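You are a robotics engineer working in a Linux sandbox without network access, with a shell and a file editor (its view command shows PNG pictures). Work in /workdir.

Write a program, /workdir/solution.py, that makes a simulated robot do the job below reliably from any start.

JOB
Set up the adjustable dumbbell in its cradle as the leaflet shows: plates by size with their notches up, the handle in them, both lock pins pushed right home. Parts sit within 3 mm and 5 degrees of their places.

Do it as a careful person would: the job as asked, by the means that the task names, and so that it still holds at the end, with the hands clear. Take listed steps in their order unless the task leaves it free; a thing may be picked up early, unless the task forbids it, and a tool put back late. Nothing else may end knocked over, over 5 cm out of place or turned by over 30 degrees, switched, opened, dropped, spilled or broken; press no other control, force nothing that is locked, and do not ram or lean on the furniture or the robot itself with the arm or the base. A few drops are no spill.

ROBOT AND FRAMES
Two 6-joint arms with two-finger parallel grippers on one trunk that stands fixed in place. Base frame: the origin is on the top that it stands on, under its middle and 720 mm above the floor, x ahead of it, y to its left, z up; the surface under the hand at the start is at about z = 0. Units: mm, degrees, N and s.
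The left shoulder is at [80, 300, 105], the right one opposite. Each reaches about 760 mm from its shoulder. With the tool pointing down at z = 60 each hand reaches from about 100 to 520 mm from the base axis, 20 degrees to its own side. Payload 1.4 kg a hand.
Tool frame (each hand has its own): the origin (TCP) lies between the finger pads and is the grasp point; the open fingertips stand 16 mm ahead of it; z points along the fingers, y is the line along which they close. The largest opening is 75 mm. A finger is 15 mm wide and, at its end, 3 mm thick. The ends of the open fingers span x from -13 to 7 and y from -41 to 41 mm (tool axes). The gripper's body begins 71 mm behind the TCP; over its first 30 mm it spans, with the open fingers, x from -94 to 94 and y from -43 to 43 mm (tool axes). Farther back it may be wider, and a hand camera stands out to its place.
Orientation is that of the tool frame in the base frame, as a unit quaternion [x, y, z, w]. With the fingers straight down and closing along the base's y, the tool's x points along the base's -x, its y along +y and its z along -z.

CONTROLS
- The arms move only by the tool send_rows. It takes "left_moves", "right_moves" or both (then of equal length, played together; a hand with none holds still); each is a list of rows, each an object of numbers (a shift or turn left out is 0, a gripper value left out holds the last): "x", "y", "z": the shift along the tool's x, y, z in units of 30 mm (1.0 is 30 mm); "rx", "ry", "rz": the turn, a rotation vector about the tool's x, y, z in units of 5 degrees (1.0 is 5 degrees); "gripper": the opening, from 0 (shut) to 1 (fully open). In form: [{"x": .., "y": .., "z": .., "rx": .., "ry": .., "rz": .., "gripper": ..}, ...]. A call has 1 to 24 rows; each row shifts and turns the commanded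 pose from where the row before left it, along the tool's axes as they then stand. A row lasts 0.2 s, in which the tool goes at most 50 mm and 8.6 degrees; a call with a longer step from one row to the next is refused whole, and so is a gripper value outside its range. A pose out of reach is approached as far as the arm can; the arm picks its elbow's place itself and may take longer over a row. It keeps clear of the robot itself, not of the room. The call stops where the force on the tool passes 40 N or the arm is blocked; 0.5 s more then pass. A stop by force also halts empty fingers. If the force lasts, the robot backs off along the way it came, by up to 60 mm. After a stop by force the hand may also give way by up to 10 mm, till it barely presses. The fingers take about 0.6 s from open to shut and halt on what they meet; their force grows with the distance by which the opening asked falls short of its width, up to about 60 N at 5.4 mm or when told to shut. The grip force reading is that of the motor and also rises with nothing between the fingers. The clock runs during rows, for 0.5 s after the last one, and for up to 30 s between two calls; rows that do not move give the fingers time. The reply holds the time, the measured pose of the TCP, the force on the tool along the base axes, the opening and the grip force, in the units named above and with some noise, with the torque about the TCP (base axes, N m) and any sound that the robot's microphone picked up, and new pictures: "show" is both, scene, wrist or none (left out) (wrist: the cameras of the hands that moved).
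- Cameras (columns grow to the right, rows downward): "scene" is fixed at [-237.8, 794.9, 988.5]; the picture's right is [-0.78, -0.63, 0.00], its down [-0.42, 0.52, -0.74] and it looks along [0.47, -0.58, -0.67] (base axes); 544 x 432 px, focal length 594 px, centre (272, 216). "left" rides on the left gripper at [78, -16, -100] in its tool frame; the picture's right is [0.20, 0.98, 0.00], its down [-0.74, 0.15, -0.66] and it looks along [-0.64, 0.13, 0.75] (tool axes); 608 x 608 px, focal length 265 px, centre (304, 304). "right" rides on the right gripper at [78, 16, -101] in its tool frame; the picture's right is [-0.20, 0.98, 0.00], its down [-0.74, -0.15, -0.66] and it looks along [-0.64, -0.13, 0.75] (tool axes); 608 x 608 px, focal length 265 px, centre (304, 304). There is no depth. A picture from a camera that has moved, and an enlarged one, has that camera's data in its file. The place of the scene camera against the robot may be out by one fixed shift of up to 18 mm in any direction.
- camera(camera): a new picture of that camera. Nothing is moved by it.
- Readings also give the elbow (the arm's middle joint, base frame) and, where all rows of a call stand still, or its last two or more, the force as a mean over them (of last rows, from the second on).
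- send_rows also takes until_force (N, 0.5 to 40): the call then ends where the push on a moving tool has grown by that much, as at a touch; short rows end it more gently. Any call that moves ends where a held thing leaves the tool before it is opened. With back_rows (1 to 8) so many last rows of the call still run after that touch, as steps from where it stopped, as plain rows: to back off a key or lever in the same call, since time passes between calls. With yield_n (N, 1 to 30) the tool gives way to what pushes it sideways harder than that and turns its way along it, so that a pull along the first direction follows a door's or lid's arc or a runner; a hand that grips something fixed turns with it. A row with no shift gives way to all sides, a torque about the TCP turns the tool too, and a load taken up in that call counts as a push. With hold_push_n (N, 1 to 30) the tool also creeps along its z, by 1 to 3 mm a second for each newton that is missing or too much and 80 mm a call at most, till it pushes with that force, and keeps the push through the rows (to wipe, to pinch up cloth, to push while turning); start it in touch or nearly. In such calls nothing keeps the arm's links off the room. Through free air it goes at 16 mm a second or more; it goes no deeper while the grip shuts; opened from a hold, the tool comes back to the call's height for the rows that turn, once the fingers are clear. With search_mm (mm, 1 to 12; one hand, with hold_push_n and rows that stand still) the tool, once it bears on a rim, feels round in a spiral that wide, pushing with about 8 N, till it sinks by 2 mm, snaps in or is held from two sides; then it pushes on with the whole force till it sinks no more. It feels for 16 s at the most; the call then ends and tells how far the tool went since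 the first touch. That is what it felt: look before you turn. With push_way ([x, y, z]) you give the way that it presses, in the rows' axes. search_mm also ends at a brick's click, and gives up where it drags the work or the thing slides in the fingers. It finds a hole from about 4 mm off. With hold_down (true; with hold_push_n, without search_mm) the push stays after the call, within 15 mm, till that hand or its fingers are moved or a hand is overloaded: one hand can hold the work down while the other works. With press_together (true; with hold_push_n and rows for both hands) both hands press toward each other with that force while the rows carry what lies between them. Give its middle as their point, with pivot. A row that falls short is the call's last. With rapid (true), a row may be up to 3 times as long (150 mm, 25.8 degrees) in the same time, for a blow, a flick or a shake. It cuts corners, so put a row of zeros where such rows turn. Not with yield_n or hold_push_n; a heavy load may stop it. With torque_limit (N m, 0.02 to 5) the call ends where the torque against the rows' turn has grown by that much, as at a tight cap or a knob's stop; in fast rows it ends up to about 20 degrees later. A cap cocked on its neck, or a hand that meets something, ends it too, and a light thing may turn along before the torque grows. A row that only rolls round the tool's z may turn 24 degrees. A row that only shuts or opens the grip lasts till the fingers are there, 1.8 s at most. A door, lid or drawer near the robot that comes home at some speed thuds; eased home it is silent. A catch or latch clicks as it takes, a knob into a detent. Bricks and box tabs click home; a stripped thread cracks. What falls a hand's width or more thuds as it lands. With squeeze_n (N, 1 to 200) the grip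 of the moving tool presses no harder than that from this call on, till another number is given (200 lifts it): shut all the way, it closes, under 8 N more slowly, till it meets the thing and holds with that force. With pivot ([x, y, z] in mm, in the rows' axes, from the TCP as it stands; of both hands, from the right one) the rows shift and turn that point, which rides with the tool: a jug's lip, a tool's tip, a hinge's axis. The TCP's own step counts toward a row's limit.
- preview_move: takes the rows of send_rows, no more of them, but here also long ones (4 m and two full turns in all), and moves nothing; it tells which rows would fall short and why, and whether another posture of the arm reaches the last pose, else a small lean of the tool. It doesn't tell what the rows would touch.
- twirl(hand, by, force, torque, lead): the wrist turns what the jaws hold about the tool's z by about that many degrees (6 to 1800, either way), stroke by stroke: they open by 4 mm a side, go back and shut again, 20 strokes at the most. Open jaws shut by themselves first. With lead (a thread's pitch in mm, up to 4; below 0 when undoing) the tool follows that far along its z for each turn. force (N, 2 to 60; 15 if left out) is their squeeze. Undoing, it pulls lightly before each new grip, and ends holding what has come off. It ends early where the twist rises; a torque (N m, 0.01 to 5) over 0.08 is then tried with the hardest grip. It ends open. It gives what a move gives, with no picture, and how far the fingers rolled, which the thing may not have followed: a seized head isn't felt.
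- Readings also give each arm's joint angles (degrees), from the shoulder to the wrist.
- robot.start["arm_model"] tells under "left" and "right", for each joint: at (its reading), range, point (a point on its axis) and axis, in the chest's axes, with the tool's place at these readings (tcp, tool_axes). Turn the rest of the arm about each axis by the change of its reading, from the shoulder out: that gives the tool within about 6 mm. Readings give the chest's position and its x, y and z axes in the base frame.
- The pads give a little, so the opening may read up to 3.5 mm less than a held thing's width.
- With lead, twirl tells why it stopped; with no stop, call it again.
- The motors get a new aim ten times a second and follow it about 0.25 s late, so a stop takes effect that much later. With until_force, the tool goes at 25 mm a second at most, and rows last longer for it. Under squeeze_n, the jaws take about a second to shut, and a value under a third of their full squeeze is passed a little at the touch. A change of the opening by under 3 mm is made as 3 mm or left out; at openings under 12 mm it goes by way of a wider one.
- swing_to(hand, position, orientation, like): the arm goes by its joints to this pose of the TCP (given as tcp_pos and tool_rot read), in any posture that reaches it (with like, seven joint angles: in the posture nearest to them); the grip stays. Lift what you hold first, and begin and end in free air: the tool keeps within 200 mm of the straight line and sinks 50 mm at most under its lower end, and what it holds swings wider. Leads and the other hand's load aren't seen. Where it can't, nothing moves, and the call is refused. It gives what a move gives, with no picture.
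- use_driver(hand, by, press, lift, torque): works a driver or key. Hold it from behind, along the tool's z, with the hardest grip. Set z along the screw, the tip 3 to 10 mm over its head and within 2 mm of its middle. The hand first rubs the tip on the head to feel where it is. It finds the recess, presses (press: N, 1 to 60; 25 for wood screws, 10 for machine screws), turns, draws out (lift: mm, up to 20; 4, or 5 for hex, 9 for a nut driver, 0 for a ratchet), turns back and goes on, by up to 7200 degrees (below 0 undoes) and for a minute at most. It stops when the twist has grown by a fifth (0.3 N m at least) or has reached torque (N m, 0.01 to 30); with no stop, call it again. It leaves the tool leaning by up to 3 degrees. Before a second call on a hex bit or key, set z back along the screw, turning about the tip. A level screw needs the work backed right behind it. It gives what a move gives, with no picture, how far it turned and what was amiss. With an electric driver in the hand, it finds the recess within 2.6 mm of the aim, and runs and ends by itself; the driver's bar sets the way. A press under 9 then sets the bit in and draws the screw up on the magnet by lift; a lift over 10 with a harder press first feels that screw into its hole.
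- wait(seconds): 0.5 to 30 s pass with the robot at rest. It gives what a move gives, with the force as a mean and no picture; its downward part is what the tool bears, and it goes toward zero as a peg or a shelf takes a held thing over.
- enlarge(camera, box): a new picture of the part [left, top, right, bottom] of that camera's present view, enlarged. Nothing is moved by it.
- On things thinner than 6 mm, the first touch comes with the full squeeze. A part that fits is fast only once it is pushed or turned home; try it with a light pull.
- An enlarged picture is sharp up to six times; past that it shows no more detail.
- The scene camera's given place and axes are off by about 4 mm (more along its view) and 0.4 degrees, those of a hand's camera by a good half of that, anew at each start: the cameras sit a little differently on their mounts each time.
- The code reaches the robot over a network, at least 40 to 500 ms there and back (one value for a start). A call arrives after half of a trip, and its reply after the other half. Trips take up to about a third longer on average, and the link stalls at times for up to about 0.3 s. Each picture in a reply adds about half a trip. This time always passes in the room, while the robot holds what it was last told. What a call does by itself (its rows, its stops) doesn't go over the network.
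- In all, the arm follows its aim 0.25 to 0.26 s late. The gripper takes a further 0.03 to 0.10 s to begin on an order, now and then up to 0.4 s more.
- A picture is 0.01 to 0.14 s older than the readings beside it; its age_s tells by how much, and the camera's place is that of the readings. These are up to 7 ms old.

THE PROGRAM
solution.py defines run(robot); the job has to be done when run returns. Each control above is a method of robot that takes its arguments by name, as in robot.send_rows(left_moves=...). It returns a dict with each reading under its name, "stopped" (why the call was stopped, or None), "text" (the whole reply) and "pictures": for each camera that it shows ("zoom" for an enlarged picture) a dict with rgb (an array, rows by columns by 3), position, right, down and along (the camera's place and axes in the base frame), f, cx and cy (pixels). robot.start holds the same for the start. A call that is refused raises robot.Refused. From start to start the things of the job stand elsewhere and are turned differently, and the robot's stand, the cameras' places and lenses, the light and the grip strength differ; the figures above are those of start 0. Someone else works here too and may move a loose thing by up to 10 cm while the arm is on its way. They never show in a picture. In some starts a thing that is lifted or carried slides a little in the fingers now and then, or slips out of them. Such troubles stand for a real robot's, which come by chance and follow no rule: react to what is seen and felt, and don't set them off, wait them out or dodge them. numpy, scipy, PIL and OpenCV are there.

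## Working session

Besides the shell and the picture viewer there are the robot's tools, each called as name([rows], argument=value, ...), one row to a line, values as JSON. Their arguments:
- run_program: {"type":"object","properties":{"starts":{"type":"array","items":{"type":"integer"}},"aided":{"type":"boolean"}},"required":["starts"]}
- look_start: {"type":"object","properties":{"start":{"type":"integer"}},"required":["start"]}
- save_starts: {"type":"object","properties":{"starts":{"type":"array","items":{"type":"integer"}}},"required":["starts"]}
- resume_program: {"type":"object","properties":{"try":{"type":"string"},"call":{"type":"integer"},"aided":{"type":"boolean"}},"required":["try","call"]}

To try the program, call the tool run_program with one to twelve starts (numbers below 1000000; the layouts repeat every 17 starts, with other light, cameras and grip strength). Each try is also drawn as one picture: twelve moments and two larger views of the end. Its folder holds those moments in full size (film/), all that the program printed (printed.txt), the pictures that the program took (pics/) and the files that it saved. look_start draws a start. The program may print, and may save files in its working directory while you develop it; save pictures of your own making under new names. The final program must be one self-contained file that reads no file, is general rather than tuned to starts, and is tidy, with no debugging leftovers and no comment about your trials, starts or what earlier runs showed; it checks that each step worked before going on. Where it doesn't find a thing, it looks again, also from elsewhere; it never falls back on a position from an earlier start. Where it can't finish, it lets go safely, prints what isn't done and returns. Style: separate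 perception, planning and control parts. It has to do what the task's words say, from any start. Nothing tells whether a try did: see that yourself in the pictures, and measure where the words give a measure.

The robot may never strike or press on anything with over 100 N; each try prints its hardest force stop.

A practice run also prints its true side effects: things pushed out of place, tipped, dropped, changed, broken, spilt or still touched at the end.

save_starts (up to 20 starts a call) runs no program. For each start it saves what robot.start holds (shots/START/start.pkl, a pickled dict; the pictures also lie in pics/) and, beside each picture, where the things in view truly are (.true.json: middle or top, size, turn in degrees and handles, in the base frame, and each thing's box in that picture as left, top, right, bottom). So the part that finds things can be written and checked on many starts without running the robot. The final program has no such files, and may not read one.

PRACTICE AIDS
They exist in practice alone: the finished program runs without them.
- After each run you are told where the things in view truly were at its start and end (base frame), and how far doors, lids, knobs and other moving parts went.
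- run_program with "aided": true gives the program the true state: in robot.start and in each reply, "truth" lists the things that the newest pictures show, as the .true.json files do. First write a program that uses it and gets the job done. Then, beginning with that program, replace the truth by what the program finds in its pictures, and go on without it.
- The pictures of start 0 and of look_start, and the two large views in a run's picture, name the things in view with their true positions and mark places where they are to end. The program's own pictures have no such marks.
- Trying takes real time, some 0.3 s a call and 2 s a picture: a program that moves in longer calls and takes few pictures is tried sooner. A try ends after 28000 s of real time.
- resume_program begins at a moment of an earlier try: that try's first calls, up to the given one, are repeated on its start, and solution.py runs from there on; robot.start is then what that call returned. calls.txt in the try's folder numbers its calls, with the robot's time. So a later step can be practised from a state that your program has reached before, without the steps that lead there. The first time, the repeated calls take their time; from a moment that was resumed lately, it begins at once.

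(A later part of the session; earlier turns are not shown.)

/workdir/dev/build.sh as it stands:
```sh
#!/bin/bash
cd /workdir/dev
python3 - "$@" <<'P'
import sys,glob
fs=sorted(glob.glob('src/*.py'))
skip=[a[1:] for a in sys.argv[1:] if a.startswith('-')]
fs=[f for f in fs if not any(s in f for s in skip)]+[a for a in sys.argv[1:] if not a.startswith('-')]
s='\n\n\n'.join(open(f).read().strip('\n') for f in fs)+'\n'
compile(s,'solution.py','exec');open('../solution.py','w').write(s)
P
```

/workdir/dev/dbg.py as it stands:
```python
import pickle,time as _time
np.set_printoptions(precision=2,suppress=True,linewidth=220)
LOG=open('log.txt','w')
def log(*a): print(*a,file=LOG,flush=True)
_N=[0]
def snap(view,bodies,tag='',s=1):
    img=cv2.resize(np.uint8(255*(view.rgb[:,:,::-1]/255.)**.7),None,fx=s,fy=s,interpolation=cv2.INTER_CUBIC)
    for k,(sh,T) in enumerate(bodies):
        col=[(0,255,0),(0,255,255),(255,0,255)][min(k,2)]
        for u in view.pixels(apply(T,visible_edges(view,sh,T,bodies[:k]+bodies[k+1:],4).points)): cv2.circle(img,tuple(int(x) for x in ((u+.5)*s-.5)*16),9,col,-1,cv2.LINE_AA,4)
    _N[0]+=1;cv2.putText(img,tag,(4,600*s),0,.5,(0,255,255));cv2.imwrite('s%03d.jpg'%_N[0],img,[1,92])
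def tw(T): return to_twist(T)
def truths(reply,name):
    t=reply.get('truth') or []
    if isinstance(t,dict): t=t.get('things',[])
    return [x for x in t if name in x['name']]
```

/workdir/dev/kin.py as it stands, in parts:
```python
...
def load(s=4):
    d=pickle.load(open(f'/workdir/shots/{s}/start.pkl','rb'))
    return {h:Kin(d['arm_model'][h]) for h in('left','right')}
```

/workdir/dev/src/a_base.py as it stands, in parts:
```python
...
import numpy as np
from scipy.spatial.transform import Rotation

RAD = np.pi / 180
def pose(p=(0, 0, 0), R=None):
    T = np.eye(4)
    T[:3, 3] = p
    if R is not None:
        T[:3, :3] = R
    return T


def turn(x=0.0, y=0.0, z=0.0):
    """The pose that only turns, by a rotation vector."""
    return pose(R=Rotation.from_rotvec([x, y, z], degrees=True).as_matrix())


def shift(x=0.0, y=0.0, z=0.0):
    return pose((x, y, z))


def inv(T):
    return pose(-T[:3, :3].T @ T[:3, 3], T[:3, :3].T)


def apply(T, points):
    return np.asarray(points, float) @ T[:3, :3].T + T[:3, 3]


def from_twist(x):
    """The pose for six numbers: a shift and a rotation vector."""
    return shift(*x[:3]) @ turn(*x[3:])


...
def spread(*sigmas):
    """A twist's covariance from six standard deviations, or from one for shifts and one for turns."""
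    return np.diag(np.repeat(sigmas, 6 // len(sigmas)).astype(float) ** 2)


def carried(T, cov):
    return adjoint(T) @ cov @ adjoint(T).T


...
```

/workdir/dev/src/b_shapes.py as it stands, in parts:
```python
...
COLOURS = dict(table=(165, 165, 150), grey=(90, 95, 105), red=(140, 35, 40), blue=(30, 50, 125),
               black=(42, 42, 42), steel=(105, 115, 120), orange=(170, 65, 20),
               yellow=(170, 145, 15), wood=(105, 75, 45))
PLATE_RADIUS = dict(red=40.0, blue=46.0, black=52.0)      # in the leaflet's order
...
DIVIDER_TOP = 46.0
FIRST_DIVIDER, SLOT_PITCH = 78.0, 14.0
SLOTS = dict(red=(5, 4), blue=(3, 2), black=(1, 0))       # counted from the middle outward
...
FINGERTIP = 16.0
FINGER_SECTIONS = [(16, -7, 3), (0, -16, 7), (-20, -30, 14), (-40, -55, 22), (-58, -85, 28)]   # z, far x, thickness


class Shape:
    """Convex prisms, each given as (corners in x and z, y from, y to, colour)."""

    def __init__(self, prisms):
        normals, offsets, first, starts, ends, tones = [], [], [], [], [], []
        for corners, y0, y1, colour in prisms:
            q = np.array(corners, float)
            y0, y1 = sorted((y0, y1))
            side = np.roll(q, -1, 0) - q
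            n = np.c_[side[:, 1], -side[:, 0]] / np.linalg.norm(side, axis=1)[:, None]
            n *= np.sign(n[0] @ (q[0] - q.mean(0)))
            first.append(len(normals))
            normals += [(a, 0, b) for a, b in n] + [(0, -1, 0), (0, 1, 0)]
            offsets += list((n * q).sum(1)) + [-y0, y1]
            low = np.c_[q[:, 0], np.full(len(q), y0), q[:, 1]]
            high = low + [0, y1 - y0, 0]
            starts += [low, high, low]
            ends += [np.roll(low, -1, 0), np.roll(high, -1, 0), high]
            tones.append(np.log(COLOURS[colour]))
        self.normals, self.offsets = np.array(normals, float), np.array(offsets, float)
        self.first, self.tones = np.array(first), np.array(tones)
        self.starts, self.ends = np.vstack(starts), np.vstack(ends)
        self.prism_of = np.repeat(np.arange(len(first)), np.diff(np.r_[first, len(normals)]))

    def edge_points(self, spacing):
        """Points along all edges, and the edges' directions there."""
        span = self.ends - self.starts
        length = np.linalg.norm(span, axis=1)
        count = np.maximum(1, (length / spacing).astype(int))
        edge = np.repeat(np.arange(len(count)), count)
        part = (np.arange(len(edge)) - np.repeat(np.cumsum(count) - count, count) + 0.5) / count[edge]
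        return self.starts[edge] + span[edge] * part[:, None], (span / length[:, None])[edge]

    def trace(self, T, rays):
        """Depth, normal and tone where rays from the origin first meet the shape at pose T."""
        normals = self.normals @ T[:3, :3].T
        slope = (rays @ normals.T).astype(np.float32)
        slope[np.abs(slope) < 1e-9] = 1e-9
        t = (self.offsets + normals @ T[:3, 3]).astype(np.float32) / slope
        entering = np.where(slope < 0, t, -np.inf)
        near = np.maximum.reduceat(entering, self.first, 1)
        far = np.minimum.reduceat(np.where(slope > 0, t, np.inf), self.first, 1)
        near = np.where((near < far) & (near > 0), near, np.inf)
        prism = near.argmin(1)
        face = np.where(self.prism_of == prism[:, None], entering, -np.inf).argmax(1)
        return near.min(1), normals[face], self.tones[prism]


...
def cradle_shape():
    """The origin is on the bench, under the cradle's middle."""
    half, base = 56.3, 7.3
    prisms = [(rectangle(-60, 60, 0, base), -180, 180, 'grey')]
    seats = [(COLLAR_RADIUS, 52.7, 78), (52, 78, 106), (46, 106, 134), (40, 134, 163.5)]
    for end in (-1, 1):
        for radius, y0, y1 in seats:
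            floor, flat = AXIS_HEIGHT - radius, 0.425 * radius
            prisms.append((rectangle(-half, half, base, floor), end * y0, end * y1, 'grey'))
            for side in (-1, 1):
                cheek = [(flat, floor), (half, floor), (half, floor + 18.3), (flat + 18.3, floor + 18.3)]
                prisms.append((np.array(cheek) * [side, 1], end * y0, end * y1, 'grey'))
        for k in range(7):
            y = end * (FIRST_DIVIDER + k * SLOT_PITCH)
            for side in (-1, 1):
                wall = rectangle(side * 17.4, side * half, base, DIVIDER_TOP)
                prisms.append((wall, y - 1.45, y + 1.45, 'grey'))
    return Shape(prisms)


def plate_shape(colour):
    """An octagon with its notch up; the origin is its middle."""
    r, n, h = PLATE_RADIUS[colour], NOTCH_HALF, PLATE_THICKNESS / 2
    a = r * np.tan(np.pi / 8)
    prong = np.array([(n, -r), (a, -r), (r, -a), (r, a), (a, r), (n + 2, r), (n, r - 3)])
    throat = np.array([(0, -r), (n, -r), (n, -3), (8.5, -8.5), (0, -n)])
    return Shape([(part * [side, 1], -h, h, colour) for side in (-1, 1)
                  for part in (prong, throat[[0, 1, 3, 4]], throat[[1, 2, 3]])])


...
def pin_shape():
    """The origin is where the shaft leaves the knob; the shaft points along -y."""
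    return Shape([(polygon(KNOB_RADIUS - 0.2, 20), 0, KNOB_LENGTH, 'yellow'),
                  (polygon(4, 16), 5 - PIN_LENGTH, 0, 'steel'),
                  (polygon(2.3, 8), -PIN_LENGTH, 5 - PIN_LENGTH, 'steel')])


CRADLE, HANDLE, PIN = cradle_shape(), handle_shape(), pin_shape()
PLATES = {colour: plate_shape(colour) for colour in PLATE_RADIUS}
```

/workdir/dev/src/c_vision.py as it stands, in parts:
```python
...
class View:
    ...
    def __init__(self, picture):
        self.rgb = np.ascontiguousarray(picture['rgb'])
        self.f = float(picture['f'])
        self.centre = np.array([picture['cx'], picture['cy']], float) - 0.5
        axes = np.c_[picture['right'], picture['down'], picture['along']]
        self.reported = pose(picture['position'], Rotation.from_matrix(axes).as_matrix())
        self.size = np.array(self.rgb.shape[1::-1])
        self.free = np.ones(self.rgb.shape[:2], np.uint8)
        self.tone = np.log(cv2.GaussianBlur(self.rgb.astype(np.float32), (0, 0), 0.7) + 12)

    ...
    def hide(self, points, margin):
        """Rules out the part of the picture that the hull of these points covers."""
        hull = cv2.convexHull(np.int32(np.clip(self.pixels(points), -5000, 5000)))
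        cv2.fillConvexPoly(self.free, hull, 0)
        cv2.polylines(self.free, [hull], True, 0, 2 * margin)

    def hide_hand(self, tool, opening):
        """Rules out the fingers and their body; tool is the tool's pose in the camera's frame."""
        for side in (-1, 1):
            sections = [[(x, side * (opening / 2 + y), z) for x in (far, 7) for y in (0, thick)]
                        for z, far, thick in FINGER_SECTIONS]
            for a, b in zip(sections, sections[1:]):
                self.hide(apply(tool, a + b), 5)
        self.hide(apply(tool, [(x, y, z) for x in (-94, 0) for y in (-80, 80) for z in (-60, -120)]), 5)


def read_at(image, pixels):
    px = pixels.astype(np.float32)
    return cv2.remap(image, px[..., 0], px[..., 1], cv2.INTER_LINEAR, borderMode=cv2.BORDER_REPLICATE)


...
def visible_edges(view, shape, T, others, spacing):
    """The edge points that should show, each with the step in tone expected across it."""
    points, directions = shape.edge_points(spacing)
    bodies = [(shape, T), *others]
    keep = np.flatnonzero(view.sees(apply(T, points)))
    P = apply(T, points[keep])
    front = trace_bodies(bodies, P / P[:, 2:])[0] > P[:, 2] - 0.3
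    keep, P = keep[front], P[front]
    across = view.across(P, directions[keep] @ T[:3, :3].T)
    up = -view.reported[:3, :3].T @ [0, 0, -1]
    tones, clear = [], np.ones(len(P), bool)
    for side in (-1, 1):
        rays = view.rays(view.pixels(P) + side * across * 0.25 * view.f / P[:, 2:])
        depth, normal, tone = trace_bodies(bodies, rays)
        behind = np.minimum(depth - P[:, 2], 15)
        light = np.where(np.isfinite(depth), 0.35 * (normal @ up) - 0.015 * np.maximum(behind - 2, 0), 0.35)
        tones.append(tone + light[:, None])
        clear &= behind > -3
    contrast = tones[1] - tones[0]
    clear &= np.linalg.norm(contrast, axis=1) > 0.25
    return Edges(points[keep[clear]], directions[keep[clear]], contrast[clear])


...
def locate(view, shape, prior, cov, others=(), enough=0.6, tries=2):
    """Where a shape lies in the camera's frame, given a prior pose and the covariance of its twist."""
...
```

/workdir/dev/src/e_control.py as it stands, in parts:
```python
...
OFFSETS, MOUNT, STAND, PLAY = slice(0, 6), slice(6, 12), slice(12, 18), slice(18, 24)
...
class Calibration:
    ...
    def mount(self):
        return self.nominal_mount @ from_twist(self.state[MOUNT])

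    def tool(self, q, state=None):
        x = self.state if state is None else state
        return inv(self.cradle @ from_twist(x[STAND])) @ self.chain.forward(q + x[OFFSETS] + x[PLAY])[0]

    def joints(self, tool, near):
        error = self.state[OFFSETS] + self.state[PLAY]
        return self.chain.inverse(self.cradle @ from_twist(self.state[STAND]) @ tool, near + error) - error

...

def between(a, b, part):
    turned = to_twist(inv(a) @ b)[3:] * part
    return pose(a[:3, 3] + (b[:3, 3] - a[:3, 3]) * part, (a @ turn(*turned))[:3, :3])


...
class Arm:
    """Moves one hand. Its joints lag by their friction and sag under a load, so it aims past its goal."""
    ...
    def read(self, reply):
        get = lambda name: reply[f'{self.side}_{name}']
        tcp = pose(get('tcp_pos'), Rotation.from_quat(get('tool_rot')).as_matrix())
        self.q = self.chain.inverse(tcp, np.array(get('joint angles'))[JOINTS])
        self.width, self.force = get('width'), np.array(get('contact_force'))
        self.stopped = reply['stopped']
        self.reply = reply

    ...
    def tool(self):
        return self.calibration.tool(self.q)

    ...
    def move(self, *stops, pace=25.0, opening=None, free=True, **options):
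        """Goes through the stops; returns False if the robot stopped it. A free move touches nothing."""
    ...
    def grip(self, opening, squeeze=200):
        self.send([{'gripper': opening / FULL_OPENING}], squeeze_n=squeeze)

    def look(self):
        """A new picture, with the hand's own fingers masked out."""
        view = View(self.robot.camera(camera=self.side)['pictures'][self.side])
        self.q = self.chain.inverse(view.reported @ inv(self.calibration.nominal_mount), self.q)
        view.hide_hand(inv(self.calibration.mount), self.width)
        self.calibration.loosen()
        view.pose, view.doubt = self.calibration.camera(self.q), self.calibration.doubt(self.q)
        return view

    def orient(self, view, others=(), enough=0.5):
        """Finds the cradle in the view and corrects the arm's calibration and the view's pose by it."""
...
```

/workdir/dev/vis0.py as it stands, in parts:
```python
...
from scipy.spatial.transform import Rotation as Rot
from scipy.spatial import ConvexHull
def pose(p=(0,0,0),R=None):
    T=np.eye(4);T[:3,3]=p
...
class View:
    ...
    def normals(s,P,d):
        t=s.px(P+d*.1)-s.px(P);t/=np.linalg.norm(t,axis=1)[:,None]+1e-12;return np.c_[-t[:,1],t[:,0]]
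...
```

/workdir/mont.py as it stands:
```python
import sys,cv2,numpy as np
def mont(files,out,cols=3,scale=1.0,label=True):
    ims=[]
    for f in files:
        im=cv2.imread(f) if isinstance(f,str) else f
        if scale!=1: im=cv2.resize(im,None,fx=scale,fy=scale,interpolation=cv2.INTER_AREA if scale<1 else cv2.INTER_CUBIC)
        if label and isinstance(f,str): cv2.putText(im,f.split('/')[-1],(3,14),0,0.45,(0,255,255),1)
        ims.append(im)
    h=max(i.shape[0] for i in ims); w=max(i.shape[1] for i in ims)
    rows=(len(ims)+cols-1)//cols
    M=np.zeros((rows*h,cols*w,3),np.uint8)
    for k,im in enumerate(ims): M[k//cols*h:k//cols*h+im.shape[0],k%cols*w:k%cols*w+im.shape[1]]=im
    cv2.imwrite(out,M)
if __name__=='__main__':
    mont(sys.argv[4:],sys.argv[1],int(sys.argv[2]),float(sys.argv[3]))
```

```bash
cd /workdir/runs/007_start4; cat log.txt; python3 ../../mont.py ../../pics/m.png 4 0.75 s00[1-6].jpg  s007.jpg
```

```text
go t 2.3 err [ 0.1   0.4  -1.   -0.02  0.19  0.11] c-q [ 0.39 -0.81  0.57 -0.42  0.54  0.42] bias [ 0.06 -0.1  -0.03  0.02  0.01 -0.02] F [ 1.6 -0.1  0.6] T [-0.03, 0.02, 0.0] w 75.0 0.0 None
go t 5.2 err [ 0.1  -0.5  -0.1  -0.05  0.3  -0.36] c-q [ 0.41  0.28 -0.32  0.24  0.85  0.78] bias [ 0.09 -0.26  0.17 -0.12  0.23  0.24] F [-2.   1.6 -1.3] T [-0.02, -0.02, 0.03] w 75.0 0.0 None
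cradle 0.5886624273928578 629 [ 1.31 -1.32  0.91 -0.78  1.76  1.1   0.11 -0.3  -0.22 -0.02  0.   -0.01  0.16 -0.01  0.3   0.01  0.05 -0.    0.01 -0.01  0.01 -0.    0.    0.  ]
go t 8.1 err [ 1.07 -0.79  2.13 -0.31 -0.44  0.09] c-q [ 0.38  0.61 -0.29 -0.42 -0.4  -0.29] bias [ 0.08 -0.13  0.27 -0.03  0.16  0.19] F [-1.4  0.  -0.1] T [0.04, -0.02, -0.01] w 75.0 0.1 None
cradle 0.7077965088496159 1474 [ 1.46 -0.79  0.15 -0.76  1.91  1.11  0.86 -0.01  0.7  -0.02  0.06 -0.    0.8   0.25  1.56  0.03  0.23 -0.05  0.04  0.25 -0.1  -0.34  0.08  0.09]
go t 12.1 err [-1.42 -0.38 -0.5   0.15  0.11 -0.18] c-q [-0.42 -0.71  0.71 -0.55  0.6   0.63] bias [-0.06 -0.09  0.16 -0.07  0.11  0.19] F [ 1.  -1.   1.1] T [-0.01, 0.01, 0.0] w 75.0 0.1 None
cradle 0.754012765724658 474 [ 1.52 -1.18  0.91 -1.09  1.92  1.08  0.59  1.16  2.2  -0.04  0.   -0.04  1.06  0.11  0.77 -0.05  0.24 -0.06 -0.05 -0.08  0.05  0.09  0.06 -0.23]
go t 15.2 err [-0.18 -0.01 -0.91  0.1   0.4   0.4 ] c-q [-0.37  0.18 -0.08 -0.08 -0.48 -0.66] bias [-0.06 -0.32  0.39 -0.34  0.07 -0.12] F [-1.8  0.5 -0.5] T [0.02, 0.0, 0.0] w 30.4 0.1 None
plate 0.6395926012699615 0.5288657966095222 99 [106.31 181.67  44.88  -0.51   0.08   0.49] [0.87 0.3  0.72 0.59 0.89 0.64]
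go t 17.9 err [-0.04  1.24 -0.4   0.   -0.   -0.11] c-q [-0.19 -0.85  0.75 -0.63 -0.36  0.35] bias [ 0.04 -0.24  0.23 -0.24  0.12 -0.12] F [ 2.6 -0.1  0.1] T [0.02, 0.04, 0.0] w 30.4 0.1 None
plate 0.7248884973331468 0.5813461524768446 79 [107.01 182.08  44.93  -0.78   0.22   0.57] [0.94 0.3  0.62 0.55 0.87 0.61]
go t 20.4 err [-1.81 -0.83  0.3   0.15  0.32 -0.11] c-q [ 0.03  0.4   0.98 -1.18 -0.46  0.23] bias [ 0.04 -0.25  0.31 -0.64  0.09 -0.18] F [0.7 0.2 0.4] T [0.01, -0.01, -0.02] w 30.4 0.0 None
plate 0.7229380194372095 0.5424002295570955 75 [107.17 182.14  45.01  -0.91   0.36   0.16] [0.91 0.35 0.54 0.58 0.79 0.59]
go t 22.6 err [ 1.53 -0.02 -0.24 -0.1  -0.51 -0.31] c-q [-0.21  0.57 -0.67 -0.34 -0.4  -0.27] bias [ 0.07 -0.21  0.08 -0.19  0.11  0.04] F [-0.2 -0.5  0.1] T [0.02, 0.02, 0.02] w 30.4 0.1 None
grip t 23.8 err None c-q [-0.17  0.31 -0.32 -0.38 -0.26 -0.14] bias [ 0.07 -0.21  0.08 -0.19  0.11  0.04] F [-1.4  0.3 -0.6] T [0.02, -0.04, 0.03] w 9.6 55.4 None
go t 26.4 err [-6.67  1.06 -8.55  0.38  2.24 -0.1 ] c-q [-0.24 -0.11 -1.44 -0.53  0.03 -0.45] bias [ 0.07 -0.54 -0.69 -0.67  0.11  0.04] F [-0.6  0.9 -3.9] T [0.01, 0.07, 0.01] w 9.6 56.0 None
go t 28.0 err [-0.83  1.1  -1.43  0.41  0.69 -0.3 ] c-q [-0.18 -0.38 -0.88 -0.92 -0.05 -0.03] bias [ 0.07 -0.83 -0.43 -1.09  0.11  0.27] F [-2.7  0.1 -3.9] T [-0.01, 0.08, 0.06] w 9.6 55.8 None
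held 0.4668489207146952 39 inhand [ 3.51 -2.13 -0.29 -0.37 -1.02 -0.05] world [ 97.06 183.88  88.74  -0.18   3.79  -0.76] [1.29 0.51 1.67 0.9  1.47 0.72] [([445.0, 162.0, 88.0], -90.0, 3)]
go t 31.7 err [-1.42 -1.07 -0.56 -0.33  0.44  0.06] c-q [ 0.34 -1.53  0.15 -0.79  1.1   0.47] bias [ 0.05 -0.86 -0.45 -1.18  0.47  0.12] F [ 0.3 -0.5 -2.4] T [-0.01, 0.1, -0.04] w 9.6 56.4 None
held 0.42459974272269385 40 inhand [ 3.69 -2.68 -0.28 -0.35 -1.11  0.05] world [ -1.49 152.99 112.94  -0.61   0.28  -0.09] [0.71 0.45 0.83 0.49 0.79 0.47] [([347.0, 132.0, 112.0], -89.0, 0)]
cradle 0.736795996558617 831 [0.2  0.11 0.24 0.09 0.13 0.07] [ 0.06 -0.12 -0.08  0.01 -0.08  0.01]
go t 34.4 err [-2.36 -0.64  0.09 -0.15  0.12 -0.26] c-q [ 0.12 -1.17 -0.15 -1.68  1.18 -0.37] bias [-0.09 -0.66 -0.64 -1.21  0.59  0.12] F [-0.3  0.2 -1.7] T [-0.03, 0.08, 0.03] w 9.6 56.3 None
held 0.5712634923034943 41 inhand [ 3.79 -2.67 -0.27 -0.3  -1.17  0.16] world [ -2.42 154.16  93.62  -0.18   0.14  -0.28] [0.71 0.38 0.83 0.48 0.79 0.44] [([346.0, 133.0, 93.0], -89.0, 1)]
cradle 0.7312376225900535 823 [0.19 0.11 0.24 0.09 0.12 0.07] [ 0.06 -0.1  -0.05  0.02 -0.06  0.01]
go t 36.6 err [ 0.41  0.9  -0.97  0.   -0.01  0.02] c-q [-0.21  0.05 -0.3  -1.39  1.14 -0.16] bias [ 0.02 -0.62 -0.81 -1.05  0.61  0.12] F [-0.9 -0.5 -1.7] T [0.03, 0.11, -0.04] w 9.6 55.8 None
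held 0.5463889129811238 43 inhand [ 3.87 -2.63 -0.24 -0.26 -1.17  0.26] world [ -0.01 154.63  90.77  -0.24  -0.04  -0.22] [0.72 0.37 0.83 0.48 0.79 0.44] [([349.0, 133.0, 91.0], -89.0, 1)]
cradle 0.7248195719824668 810 [0.19 0.1  0.25 0.09 0.12 0.07] [ 0.21 -0.12 -0.04  0.04 -0.17  0.01]
go t 38.7 err [-1.52 -0.49 -1.32  0.34  0.48 -0.34] c-q [ 0.09 -0.27 -1.34 -0.95  1.15  0.68] bias [-0.12 -0.8  -0.76 -1.26  0.62  0.14] F [-1.5  0.  -3.8] T [-0.01, 0.09, 0.01] w 9.6 55.7 None
held 0.5629490048273117 44 inhand [ 3.93 -2.69 -0.23 -0.21 -1.15  0.36] world [ -0.64 156.08  90.37   0.34   0.3   -0.13] [0.73 0.37 0.83 0.47 0.79 0.44] [([348.0, 135.0, 90.0], -89.0, 1)]
cradle 0.7212241545875177 803 [0.19 0.11 0.25 0.09 0.12 0.07] [ 0.02 -0.1  -0.01  0.03 -0.04 -0.01]
go t 40.7 err [ 1.58 -2.33  2.23 -0.37 -0.26  0.1 ] c-q [ 0.07 -1.66 -0.71 -1.79  0.19  0.33] bias [-0.12 -0.88 -0.36 -1.26  0.67 -0.01] F [ 0.1 -0.5 -3.5] T [0.01, 0.08, 0.01] w 9.6 56.0 None
go t 43.0 err [ 1.24  0.68  2.45 -0.48 -0.71  0.08] c-q [-0.18 -0.57  0.01 -1.24  1.25 -0.32] bias [-0.12 -0.88 -0.36 -1.26  0.67 -0.01] F [-0.3 -1.  -2.1] T [-0.03, 0.12, -0.04] w 9.6 56.0 None
held 0.6365955375147185 44 inhand [ 4.04 -2.37 -0.18 -0.15 -1.21  0.4 ] world [  1.35 153.84  72.2   -0.65  -0.57  -0.14] [0.76 0.33 0.84 0.47 0.81 0.42] [([350.0, 133.0, 72.0], -89.0, 1)]
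open t 44.7 err None c-q [-0.1  -0.62 -0.07 -0.76  1.33 -0.23] bias [-0.12 -0.88 -0.36 -1.26  0.67 -0.01] F [0.1 0.  0.1] T [-0.05, 0.05, 0.04] w 15.6 0.1 None
go t 46.8 err [ 5.89 -0.73  6.39 -0.73 -2.07  0.03] c-q [-0.21  0.45 -0.64  0.37  0.48 -0.12] bias [ 0.01 -0.33 -0.16 -0.17  0.67  0.2 ] F [-0.7  1.2 -0.7] T [-0.03, -0.02, 0.07] w 15.6 0.0 None
end 0.5257891612602451 [  0.85 154.7   61.96  -0.31   0.56   0.01] [{'name': 'small weight plate', 'centre': [350.0, 133.0, 62.0], 'size': [10.0, 80.0, 80.0], 'yaw': -90.0, 'tilt': 0, 'foot_top_z': [22.0, 102.0]}, {'name': 'small weight plate', 'centre': [455.0, 274.0, 45.0], 'size': [10.0, 80.0, 80.0], 'yaw': -90.0, 'tilt': 0, 'foot_top_z': [5.0, 85.0]}, {'name': 'small weight plate', 'centre': [455.0, -200.0, 45.0], 'size': [10.0, 80.0, 80.0], 'yaw': -90.0, 'tilt': 0, 'foot_top_z': [5.0, 85.0]}, {'name': 'small weight plate', 'centre': [455.0, -314.0, 45.0], 'size': [10.0, 80.0, 80.0], 'yaw': -90.0, 'tilt': 0, 'foot_top_z': [5.0, 85.0]}]
```

```bash
cd /workdir/runs/007_start4; python3 - <<'E'
import cv2,numpy as np
a=[cv2.imread('s%03d.jpg'%i) for i in(4,6,7)]
b=[cv2.imread('s%03d.jpg'%i)[100:850,300:908] for i in(8,12,13)]
cv2.imwrite('../../pics/m.png',np.vstack([np.hstack(a),np.hstack(b)]))
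E
```

```text
(no output)
```

View /workdir/pics/m.png

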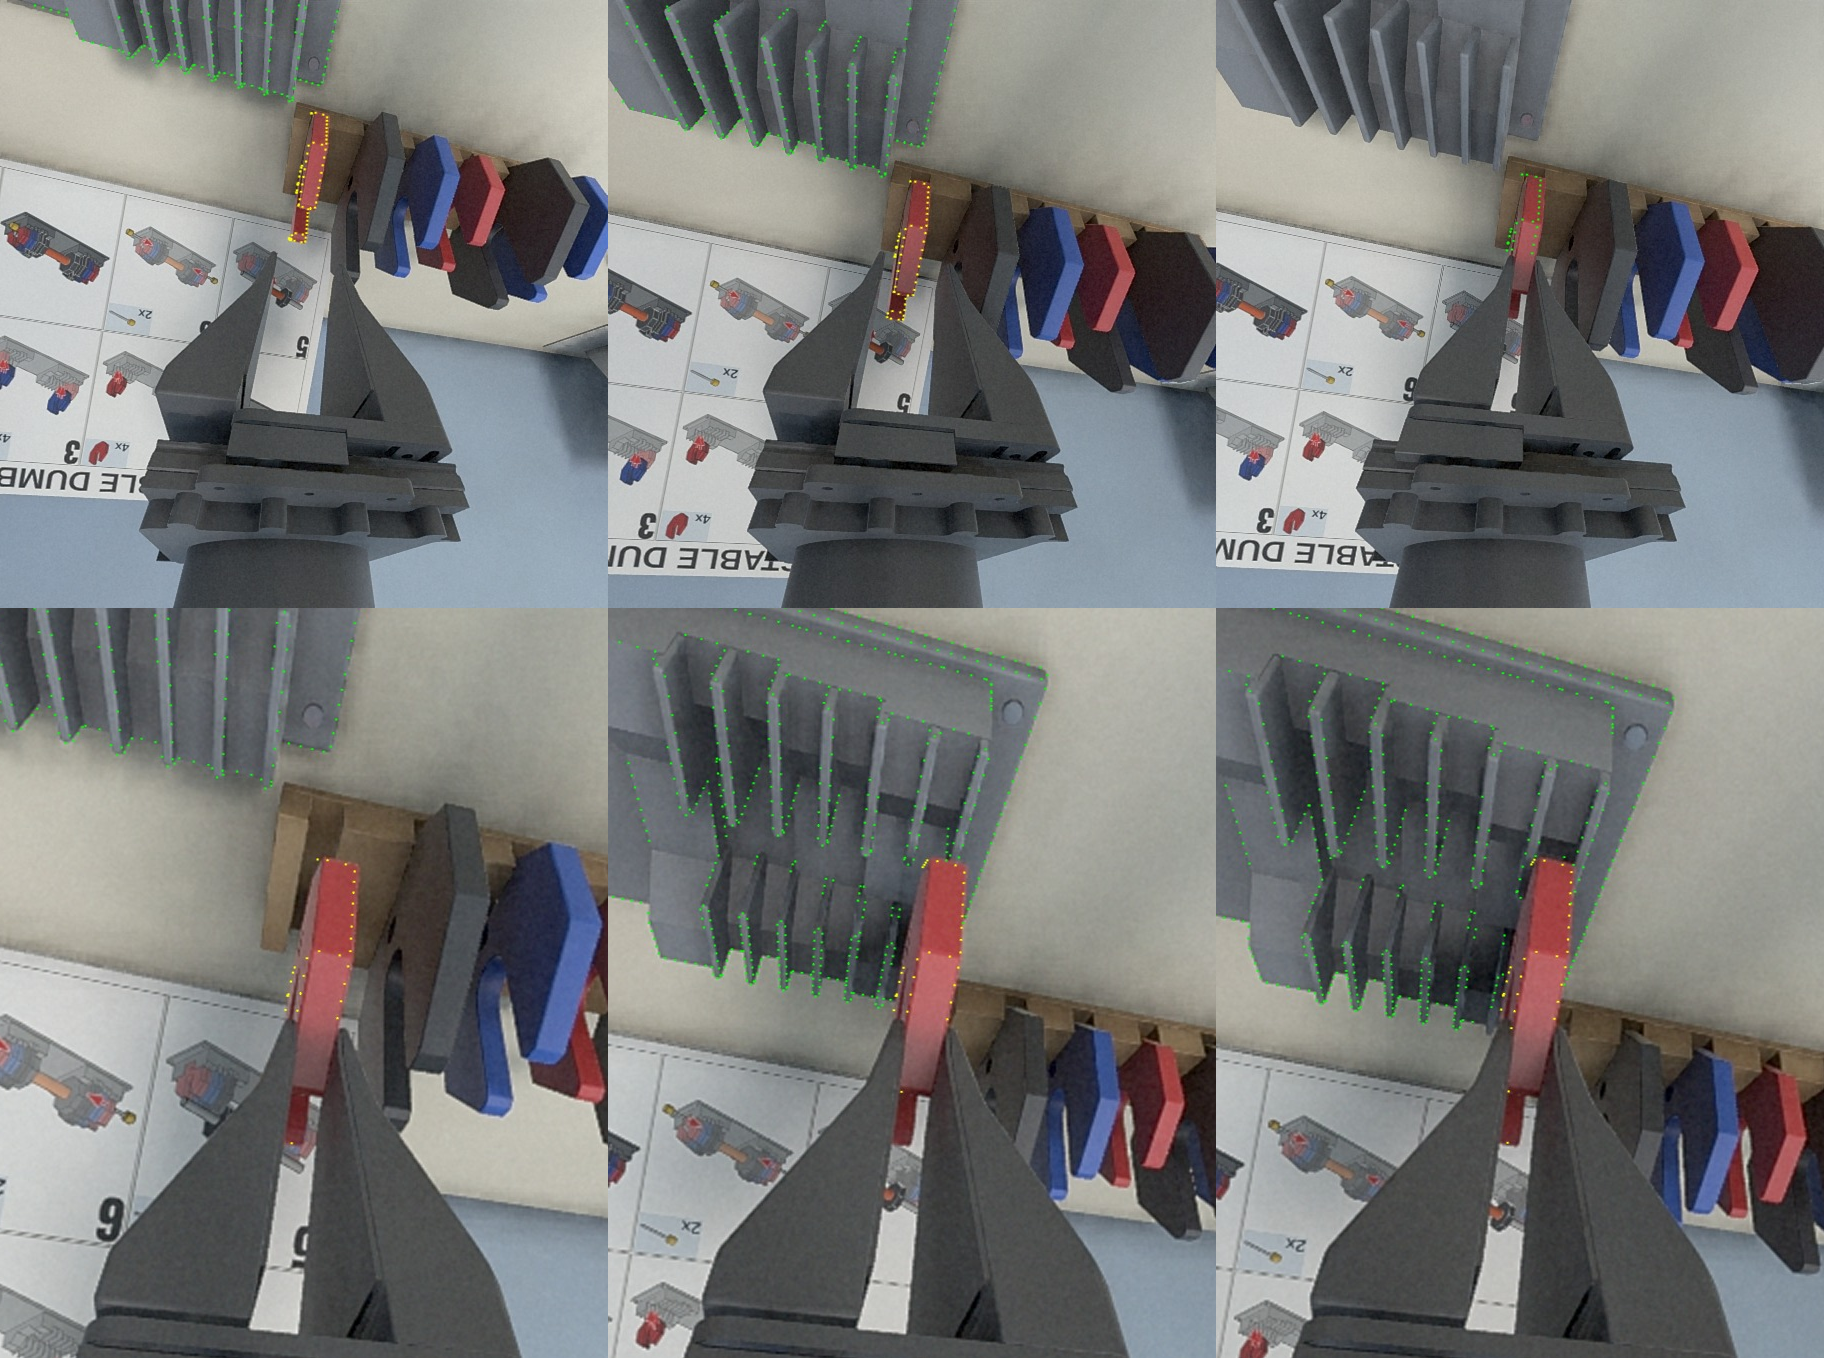

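```bash
cd /workdir/dev; python3 - <<'E'
s=open('src/a_base.py').read()
s=s.replace("from scipy.spatial.transform import Rotation","from scipy.spatial import ConvexHull\nfrom scipy.spatial.transform import Rotation")
open('src/a_base.py','w').write(s)
s=open('src/b_shapes.py').read()
a=s.index('class Shape:');b=s.index('    def edge_points')
s=s[:a]+'''class Shape:
    """Convex pieces, each given as (corners, colour)."""

    def __init__(self, pieces):
        planes, starts, ends = [], [], []
        for corners, _ in pieces:
            faces = ConvexHull(corners).equations
            faces = faces[[k for k, face in enumerate(faces) if not np.isclose(faces[:k], face).all(1).any()]]
            lies_on = (np.abs(corners @ faces[:, :3].T + faces[:, 3]) < 1e-4).astype(int)
            a, b = np.nonzero(np.triu(lies_on @ lies_on.T >= 2, 1))
            planes.append(faces)
            starts.append(corners[a])
            ends.append(corners[b])
        counts = [len(faces) for faces in planes]
        self.normals, self.offsets = np.vstack(planes)[:, :3], -np.vstack(planes)[:, 3]
        self.first, self.piece_of = np.cumsum(counts) - counts, np.repeat(np.arange(len(counts)), counts)
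        self.starts, self.ends = np.vstack(starts), np.vstack(ends)
        self.tones = np.log([COLOURS[colour] for _, colour in pieces])

'''+s[b:]
s=s.replace('''        prism = near.argmin(1)
        face = np.where(self.prism_of == prism[:, None], entering, -np.inf).argmax(1)
        return near.min(1), normals[face], self.tones[prism]
''','''        piece = near.argmin(1)
        face = np.where(self.piece_of == piece[:, None], entering, -np.inf).argmax(1)
        return near.min(1), normals[face], self.tones[piece]


def prisms_shape(prisms):
    """A shape of prisms along y, each given as (corners in x and z, y from, y to, colour)."""
    return Shape([(np.array([(x, y, z) for x, z in corners for y in (y0, y1)], float), colour)
                  for corners, y0, y1, colour in prisms])
''')
s=s.replace('return Shape(prisms)','return prisms_shape(prisms)').replace("return Shape([(part","return prisms_shape([(part").replace("return Shape([(polygon","return prisms_shape([(polygon")
s=s.replace('''CRADLE, HANDLE, PIN =''','''def finger_shape(side):
    """In the tool's frame, with the jaws shut."""
    sections = [[(x, side * y, z) for x in (far, 7) for y in (0, thick)] for z, far, thick in FINGER_SECTIONS]
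    return Shape([(np.array(a + b, float), 'finger') for a, b in zip(sections, sections[1:])])


FINGERS = {side: finger_shape(side) for side in (-1, 1)}
CRADLE, HANDLE, PIN =''')
s=s.replace("wood=(105, 75, 45))","wood=(105, 75, 45), finger=(45, 45, 45))")
s=s.replace("(-20, -30, 14), (-40, -55, 22), (-58, -85, 28)]","(-20, -30, 16), (-40, -55, 24), (-58, -85, 28)]")
open('src/b_shapes.py','w').write(s)
s=open('src/c_vision.py').read()
a=s.index('    def hide_hand');b=s.index('def read_at')
s=s[:a]+'''    def add_hand(self, tool, opening):
        """Notes the fingers and rules out their body; tool is the tool's pose in the camera's frame."""
        self.fingers = [(shape, tool @ shift(y=side * opening / 2)) for side, shape in FINGERS.items()]
        self.hide(apply(tool, [(x, y, z) for x in (-94, 0) for y in (-80, 80) for z in (-55, -120)]), 5)


'''+s[b:]
s=s.replace("        self.free = np.ones(","        self.fingers = []\n        self.free = np.ones(")
s=s.replace("bodies = [(shape, T), *others]","bodies = [(shape, T), *others, *view.fingers]")
open('src/c_vision.py','w').write(s)
s=open('src/e_control.py').read()
s=s.replace('view.hide_hand(','view.add_hand(')
s=s.replace('''

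def between(a''','''
    def learn_pad_plane(self, fit):
        """A plate between the pads lies in the tool's middle plane, which shows how the camera sits."""
        def off_plane(x):
            T = self.nominal_mount @ from_twist(x[MOUNT]) @ fit.pose
            return np.r_[T[1, 3], T[[0, 2], 1] / RAD]
        miss = off_plane(self.state)
        rates = np.array([off_plane(self.state + d) - miss for d in np.eye(24) * 0.01]).T / 0.01
        gain = self.cov @ rates.T @ np.linalg.inv(rates @ self.cov @ rates.T + np.diag([0.6, 1.0, 1.0]) ** 2)
        self.state, self.cov = self.state - gain @ miss, self.cov - gain @ rates @ self.cov


def between(a''')
open('src/e_control.py','w').write(s)
E
cat >> dbg.py <<'E'
class Rec:
    """records calls"""
    def __init__(s,robot):
        s.r=robot;s.start=robot.start;s.Refused=robot.Refused;s.calls=[];s.last=robot.start;s.truth=robot.start.get('truth');s.n=0
    def __getattr__(s,name):
        f=getattr(s.r,name)
        def g(**k):
            o=f(**k);s.n+=1;s.last=o
            if o.get('pictures'): s.truth=o.get('truth')
            s.calls.append((s.n,name,k,{a:b for a,b in o.items() if a not in('pictures','text')},s.note));return o
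        return g
    note=None
    def save(s): pickle.dump((s.calls,{a:b for a,b in s.start.items() if a!='pictures'}),open('calls.pkl','wb'))
    def near(s,name,p):
        t=truths({'truth':s.truth},name)
        if not t: return None
        t=min(t,key=lambda t:np.linalg.norm(np.subtract(t['centre'],p)));return t
E
cat > e5.py <<'E'
DOWN=pose(R=np.diag([-1.,1,-1]))
def hand(p,yaw=0,pitch=0): return shift(*p)@turn(z=yaw)@turn(y=-pitch)@DOWN@shift(z=-FINGERTIP)
def run(robot):
    robot=Rec(robot)
    try: main(robot)
    finally: robot.save()
def main(robot):
    ys=[t['centre'][1] for t in truths(robot.start,'small weight')]
    y0=(max(ys)-294 if max(ys)>170 and max(ys)-294>=-120.1 and any(abs(max(ys)-114-y)<1 for y in ys) else min(ys)+294)
    if y0 not in(-20,-70,-120): y0=[y+180 for y in ys if y+180 in(-20,-70,-120)][0]
    C=shift(350,y0,0);log('y0',y0)
    arms={1:Arm(robot,'left'),-1:Arm(robot,'right')}
    rack={1:dict(red=[180,294],blue=[256,370],black=[218,332]),-1:dict(red=[180,294],blue=[218,332],black=[256,370])}
    plates={(e,c,k):shift(105,e*rack[e][c][k],5+PLATE_RADIUS[c]) for e in rack for c in rack[e] for k in(0,1)}
    def go(a,*s,**k):
        robot.note=('move',a.side,a.load.copy())
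        ok=a.move(*s,**k);g=s[-1];robot.calls[-1]+=(dict(aim=a.aim.copy(),q=a.q.copy(),goal=a.calibration.joints(g,a.q),free=k.get('free',True)),)
        if not ok: log('   STOPPED',robot.n,a.stopped,a.width,a.force)
        return ok
    def tr(T,name='plate'):
        t=robot.near(name,(C@T)[:3,3]);return t and (np.subtract(t['centre'],C[:3,3]),t['yaw'],t['tilt'])
    for e,a in arms.items():
        a.calibration.cradle=C
        p=a.tool[:3,3];go(a,hand((p[0],p[1],150),0,20))
        for g in[hand((20,e*130,140),0,20),hand((-20,e*60,110),-20*e,15),hand((30,e*160,110),20*e,25)]:
            go(a,g);v=a.look();F=a.orient(v);log('cradle',round(F.support,2),F.count)
        log(a.calibration.state)
        go(a,hand((30,e*250,140),0,20))
    for col,R in PLATE_RADIUS.items():
      for e,a in arms.items():
        cal=a.calibration
        for k in(0,1):
            key=(e,col,k);P=plates.pop(key);oth=[(PLATES[c],T) for (_,c,_),T in plates.items() if T[1,3]*e>0]
            G=hand((-19,0,R-12),0,20);sh=PLATES[col]
            log('==',key,'call',robot.n)
            go(a,shift(z=130-(P@G)[2,3]+15)@P@G,opening=30)
            def level(P): return shift(*P[:3,3])
            for dz in(20,0):
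                v=a.look();F=a.orient(v,oth);T=inv(v.pose)
                f=locate(v,sh,T@P,carried(inv(P),v.doubt)+spread(3,3,.5,1,1,1),[(s,T@p) for s,p in oth],.5);P=v.pose@f.pose
                log(' rack',robot.n,'%.2f %.2f'%(F.support,f.support),f.count,tw(P),tr(P))
                go(a,shift(z=dz)@level(P)@G,pace=12)
            a.grip(0);H=inv(a.tool)@P;w0=a.width
            a.load=np.r_[H[:3,3],2.6*(R/40)**2]
            S=shift(0,e*(FIRST_DIVIDER+SLOT_PITCH*(SLOTS[col][k]+.5)),62);zt=124+R*1.05
            up=shift(0,0,zt-P[2,3])@level(P)@turn(y=-12)@inv(H)
            over=shift(0,-e*4,zt-62)@S@turn(y=-12)@inv(H)
            hov=DIVIDER_TOP+R-62+8
            ok=go(a,shift(z=25)@a.tool,up,pace=20) and go(a,over,shift(0,-e*4,zt-62-15)@S@turn(y=-9)@inv(H),shift(0,0,hov+10)@S@inv(H),pace=25)
            def held(sp,tag):
                nonlocal H
                v=a.look();F=a.orient(v,oth+[(sh,a.tool@H)]);T=inv(v.pose)
                f=locate(v,sh,inv(cal.mount)@H,sp,[(s,T@p) for s,p in oth]+[(CRADLE,T)],enough=.5)
                if tag=='first' and f.support>.4: cal.learn_pad_plane(f)
                H=cal.mount@f.pose;W=a.tool@H
                log(' held',robot.n,tag,'%.2f %.2f'%(F.support,f.support),f.count,'inhand',tw(inv(H)@inv(G)),'off',tw(inv(S)@W),tr(W),'w',a.width)
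                if tag!='servo':snap(v,[(CRADLE,F.pose),(sh,f.pose)],str(robot.n))
                return tw(inv(S)@W)
            held(spread(2,2,2,1,3,1),'first')
            if not ok or a.width<5: log('LOST');return
            for i in range(4):
                go(a,shift(0,0,hov-2*i)@S@inv(H),pace=6)
                d=held(spread(1,1,1,.5,1,.5),'servo')
                if abs(d[1])<.7 and abs(d[0])<2.5:break
            rel=[2 if col=='red' else 8,14][k]
            go(a,shift(0,0,rel)@S@inv(H),pace=5,free=False)
            d=held(spread(1,1,1,.5,2,.5),'down')
            for i in range(4):
                if d[2]<rel+4.5: break
                s=-np.sign(d[1]) if i%2==0 else -s
                go(a,shift(0,s*2,rel)@S@inv(H),pace=2,free=False)
                d=held(spread(1,1,1,.5,2,.5),'wiggle')
            a.load[3]=0;a.grip(16)
            go(a,shift(z=135-a.tool[2,3]+15)@a.tool,pace=15)
            v=a.look();F=a.orient(v,oth+[(sh,S)]);T=inv(v.pose)
            f=locate(v,sh,T@S,spread(2,1,3,1,3,1),[(s,T@p) for s,p in oth]+[(CRADLE,T)],.5);W=v.pose@f.pose
            log(' end',robot.n,'%.2f %.2f'%(F.support,f.support),tw(inv(S)@W),tr(W));plates[key]=W
        log(cal.state)
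        go(a,hand((30,e*250,140),0,20))
E
./build.sh dbg.py e5.py; cd ..; python3 -c "exec(open('solution.py').read().replace(\"LOG=open('log.txt','w')\",''))"
```

```text
(no output)
```

run_program(starts=[4,11], aided=true)

```text
start 4: the program ran to its end; ended at 388 s after 234 calls; force stops 0; side effects: none; picture: runs/008_start4/film.png
truly, at the start (base frame, mm): large weight plate middle [455.0, 312.0, 57.0], turned -90.0 degrees; large weight plate middle [455.0, 198.0, 57.0], turned -90.0 degrees; medium weight plate middle [455.0, 350.0, 51.0], turned -90.0 degrees; medium weight plate middle [455.0, 236.0, 51.0], turned -90.0 degrees; small weight plate middle [455.0, 160.0, 45.0], turned -90.0 degrees; small weight plate middle [455.0, 274.0, 45.0], turned -90.0 degrees; lock pin middle [230.0, 268.0, 12.0], turned -1.0 degrees; large weight plate middle [455.0, -390.0, 57.0], turned -90.0 degrees; large weight plate middle [455.0, -276.0, 57.0], turned -90.0 degrees; medium weight plate middle [455.0, -238.0, 51.0], turned -90.0 degrees; medium weight plate middle [455.0, -352.0, 51.0], turned -90.0 degrees; small weight plate middle [455.0, -200.0, 45.0], turned -90.0 degrees; small weight plate middle [455.0, -314.0, 45.0], turned -90.0 degrees; lock pin middle [230.0, -308.0, 12.0], turned -179.0 degrees; dumbbell handle middle [202.0, -42.0, 40.0], turned -92.0 degrees; steel handle weight middle [230.0, 495.0, 50.0], turned -90.0 degrees
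truly, at the end (base frame, mm): large weight plate middle [350.0, 64.0, 62.0], turned -90.0 degrees; large weight plate middle [350.0, 78.0, 62.0], turned -90.0 degrees; medium weight plate middle [350.0, 91.0, 62.0], turned -90.0 degrees; medium weight plate middle [349.0, 105.0, 62.0], turned -90.0 degrees; small weight plate middle [351.0, 133.0, 62.0], turned -90.0 degrees; small weight plate middle [351.0, 119.0, 62.0], turned -90.0 degrees; lock pin middle [230.0, 268.0, 12.0], turned -1.0 degrees; large weight plate middle [351.0, -104.0, 62.0], turned -90.0 degrees; large weight plate middle [351.0, -117.0, 62.0], turned -90.0 degrees; medium weight plate middle [350.0, -145.0, 62.0], turned -90.0 degrees; medium weight plate middle [351.0, -132.0, 62.0], turned -90.0 degrees; small weight plate middle [350.0, -172.0, 62.0], turned -90.0 degrees; small weight plate middle [350.0, -159.0, 62.0], turned -90.0 degrees; lock pin middle [230.0, -308.0, 12.0], turned -179.0 degrees; dumbbell handle middle [202.0, -42.0, 40.0], turned -92.0 degrees; dumbbell leaflet middle [626.0, -5.0, 133.0], turned -92.0 degrees

start 11: the program ran to its end; ended at 346 s after 236 calls; force stops 0; side effects: none; picture: runs/008_start11/film.png
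truly, at the start (base frame, mm): large weight plate middle [455.0, 212.0, 57.0], turned -90.0 degrees; large weight plate middle [455.0, 98.0, 57.0], turned -90.0 degrees; medium weight plate middle [455.0, 250.0, 51.0], turned -90.0 degrees; medium weight plate middle [455.0, 136.0, 51.0], turned -90.0 degrees; small weight plate middle [455.0, 60.0, 45.0], turned -90.0 degrees; small weight plate middle [455.0, 174.0, 45.0], turned -90.0 degrees; lock pin middle [230.0, 168.0, 12.0], turned -1.0 degrees; large weight plate middle [455.0, -490.0, 57.0], turned -90.0 degrees; large weight plate middle [455.0, -376.0, 57.0], turned -90.0 degrees; medium weight plate middle [455.0, -338.0, 51.0], turned -90.0 degrees; medium weight plate middle [455.0, -452.0, 51.0], turned -90.0 degrees; small weight plate middle [455.0, -300.0, 45.0], turned -90.0 degrees; small weight plate middle [455.0, -414.0, 45.0], turned -90.0 degrees; lock pin middle [230.0, -408.0, 12.0], turned -179.0 degrees; dumbbell handle middle [140.0, -50.0, 40.0], turned 96.0 degrees; white rope cord middle [417.0, 465.0, 3.0]
truly, at the end (base frame, mm): large weight plate middle [351.0, -36.0, 62.0], turned -90.0 degrees; large weight plate middle [350.0, -23.0, 62.0], turned -90.0 degrees; medium weight plate middle [351.0, -9.0, 62.0], turned -90.0 degrees; medium weight plate middle [350.0, 5.0, 62.0], turned -90.0 degrees; small weight plate middle [351.0, 33.0, 62.0], turned -90.0 degrees; small weight plate middle [349.0, 19.0, 62.0], turned -90.0 degrees; lock pin middle [230.0, 168.0, 12.0], turned -1.0 degrees; large weight plate middle [349.0, -204.0, 62.0], turned -90.0 degrees; large weight plate middle [349.0, -218.0, 62.0], turned -90.0 degrees; medium weight plate middle [350.0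, -245.0, 62.0], turned -90.0 degrees; medium weight plate middle [350.0, -231.0, 62.0], turned -90.0 degrees; small weight plate middle [350.0, -273.0, 62.0], turned -90.0 degrees; small weight plate middle [350.0, -259.0, 62.0], turned -90.0 degrees; lock pin middle [230.0, -408.0, 12.0], turned -179.0 degrees; dumbbell handle middle [140.0, -50.0, 40.0], turned 96.0 degrees; steel handle weight middle [230.0, 395.0, 50.0], turned -90.0 degrees
```

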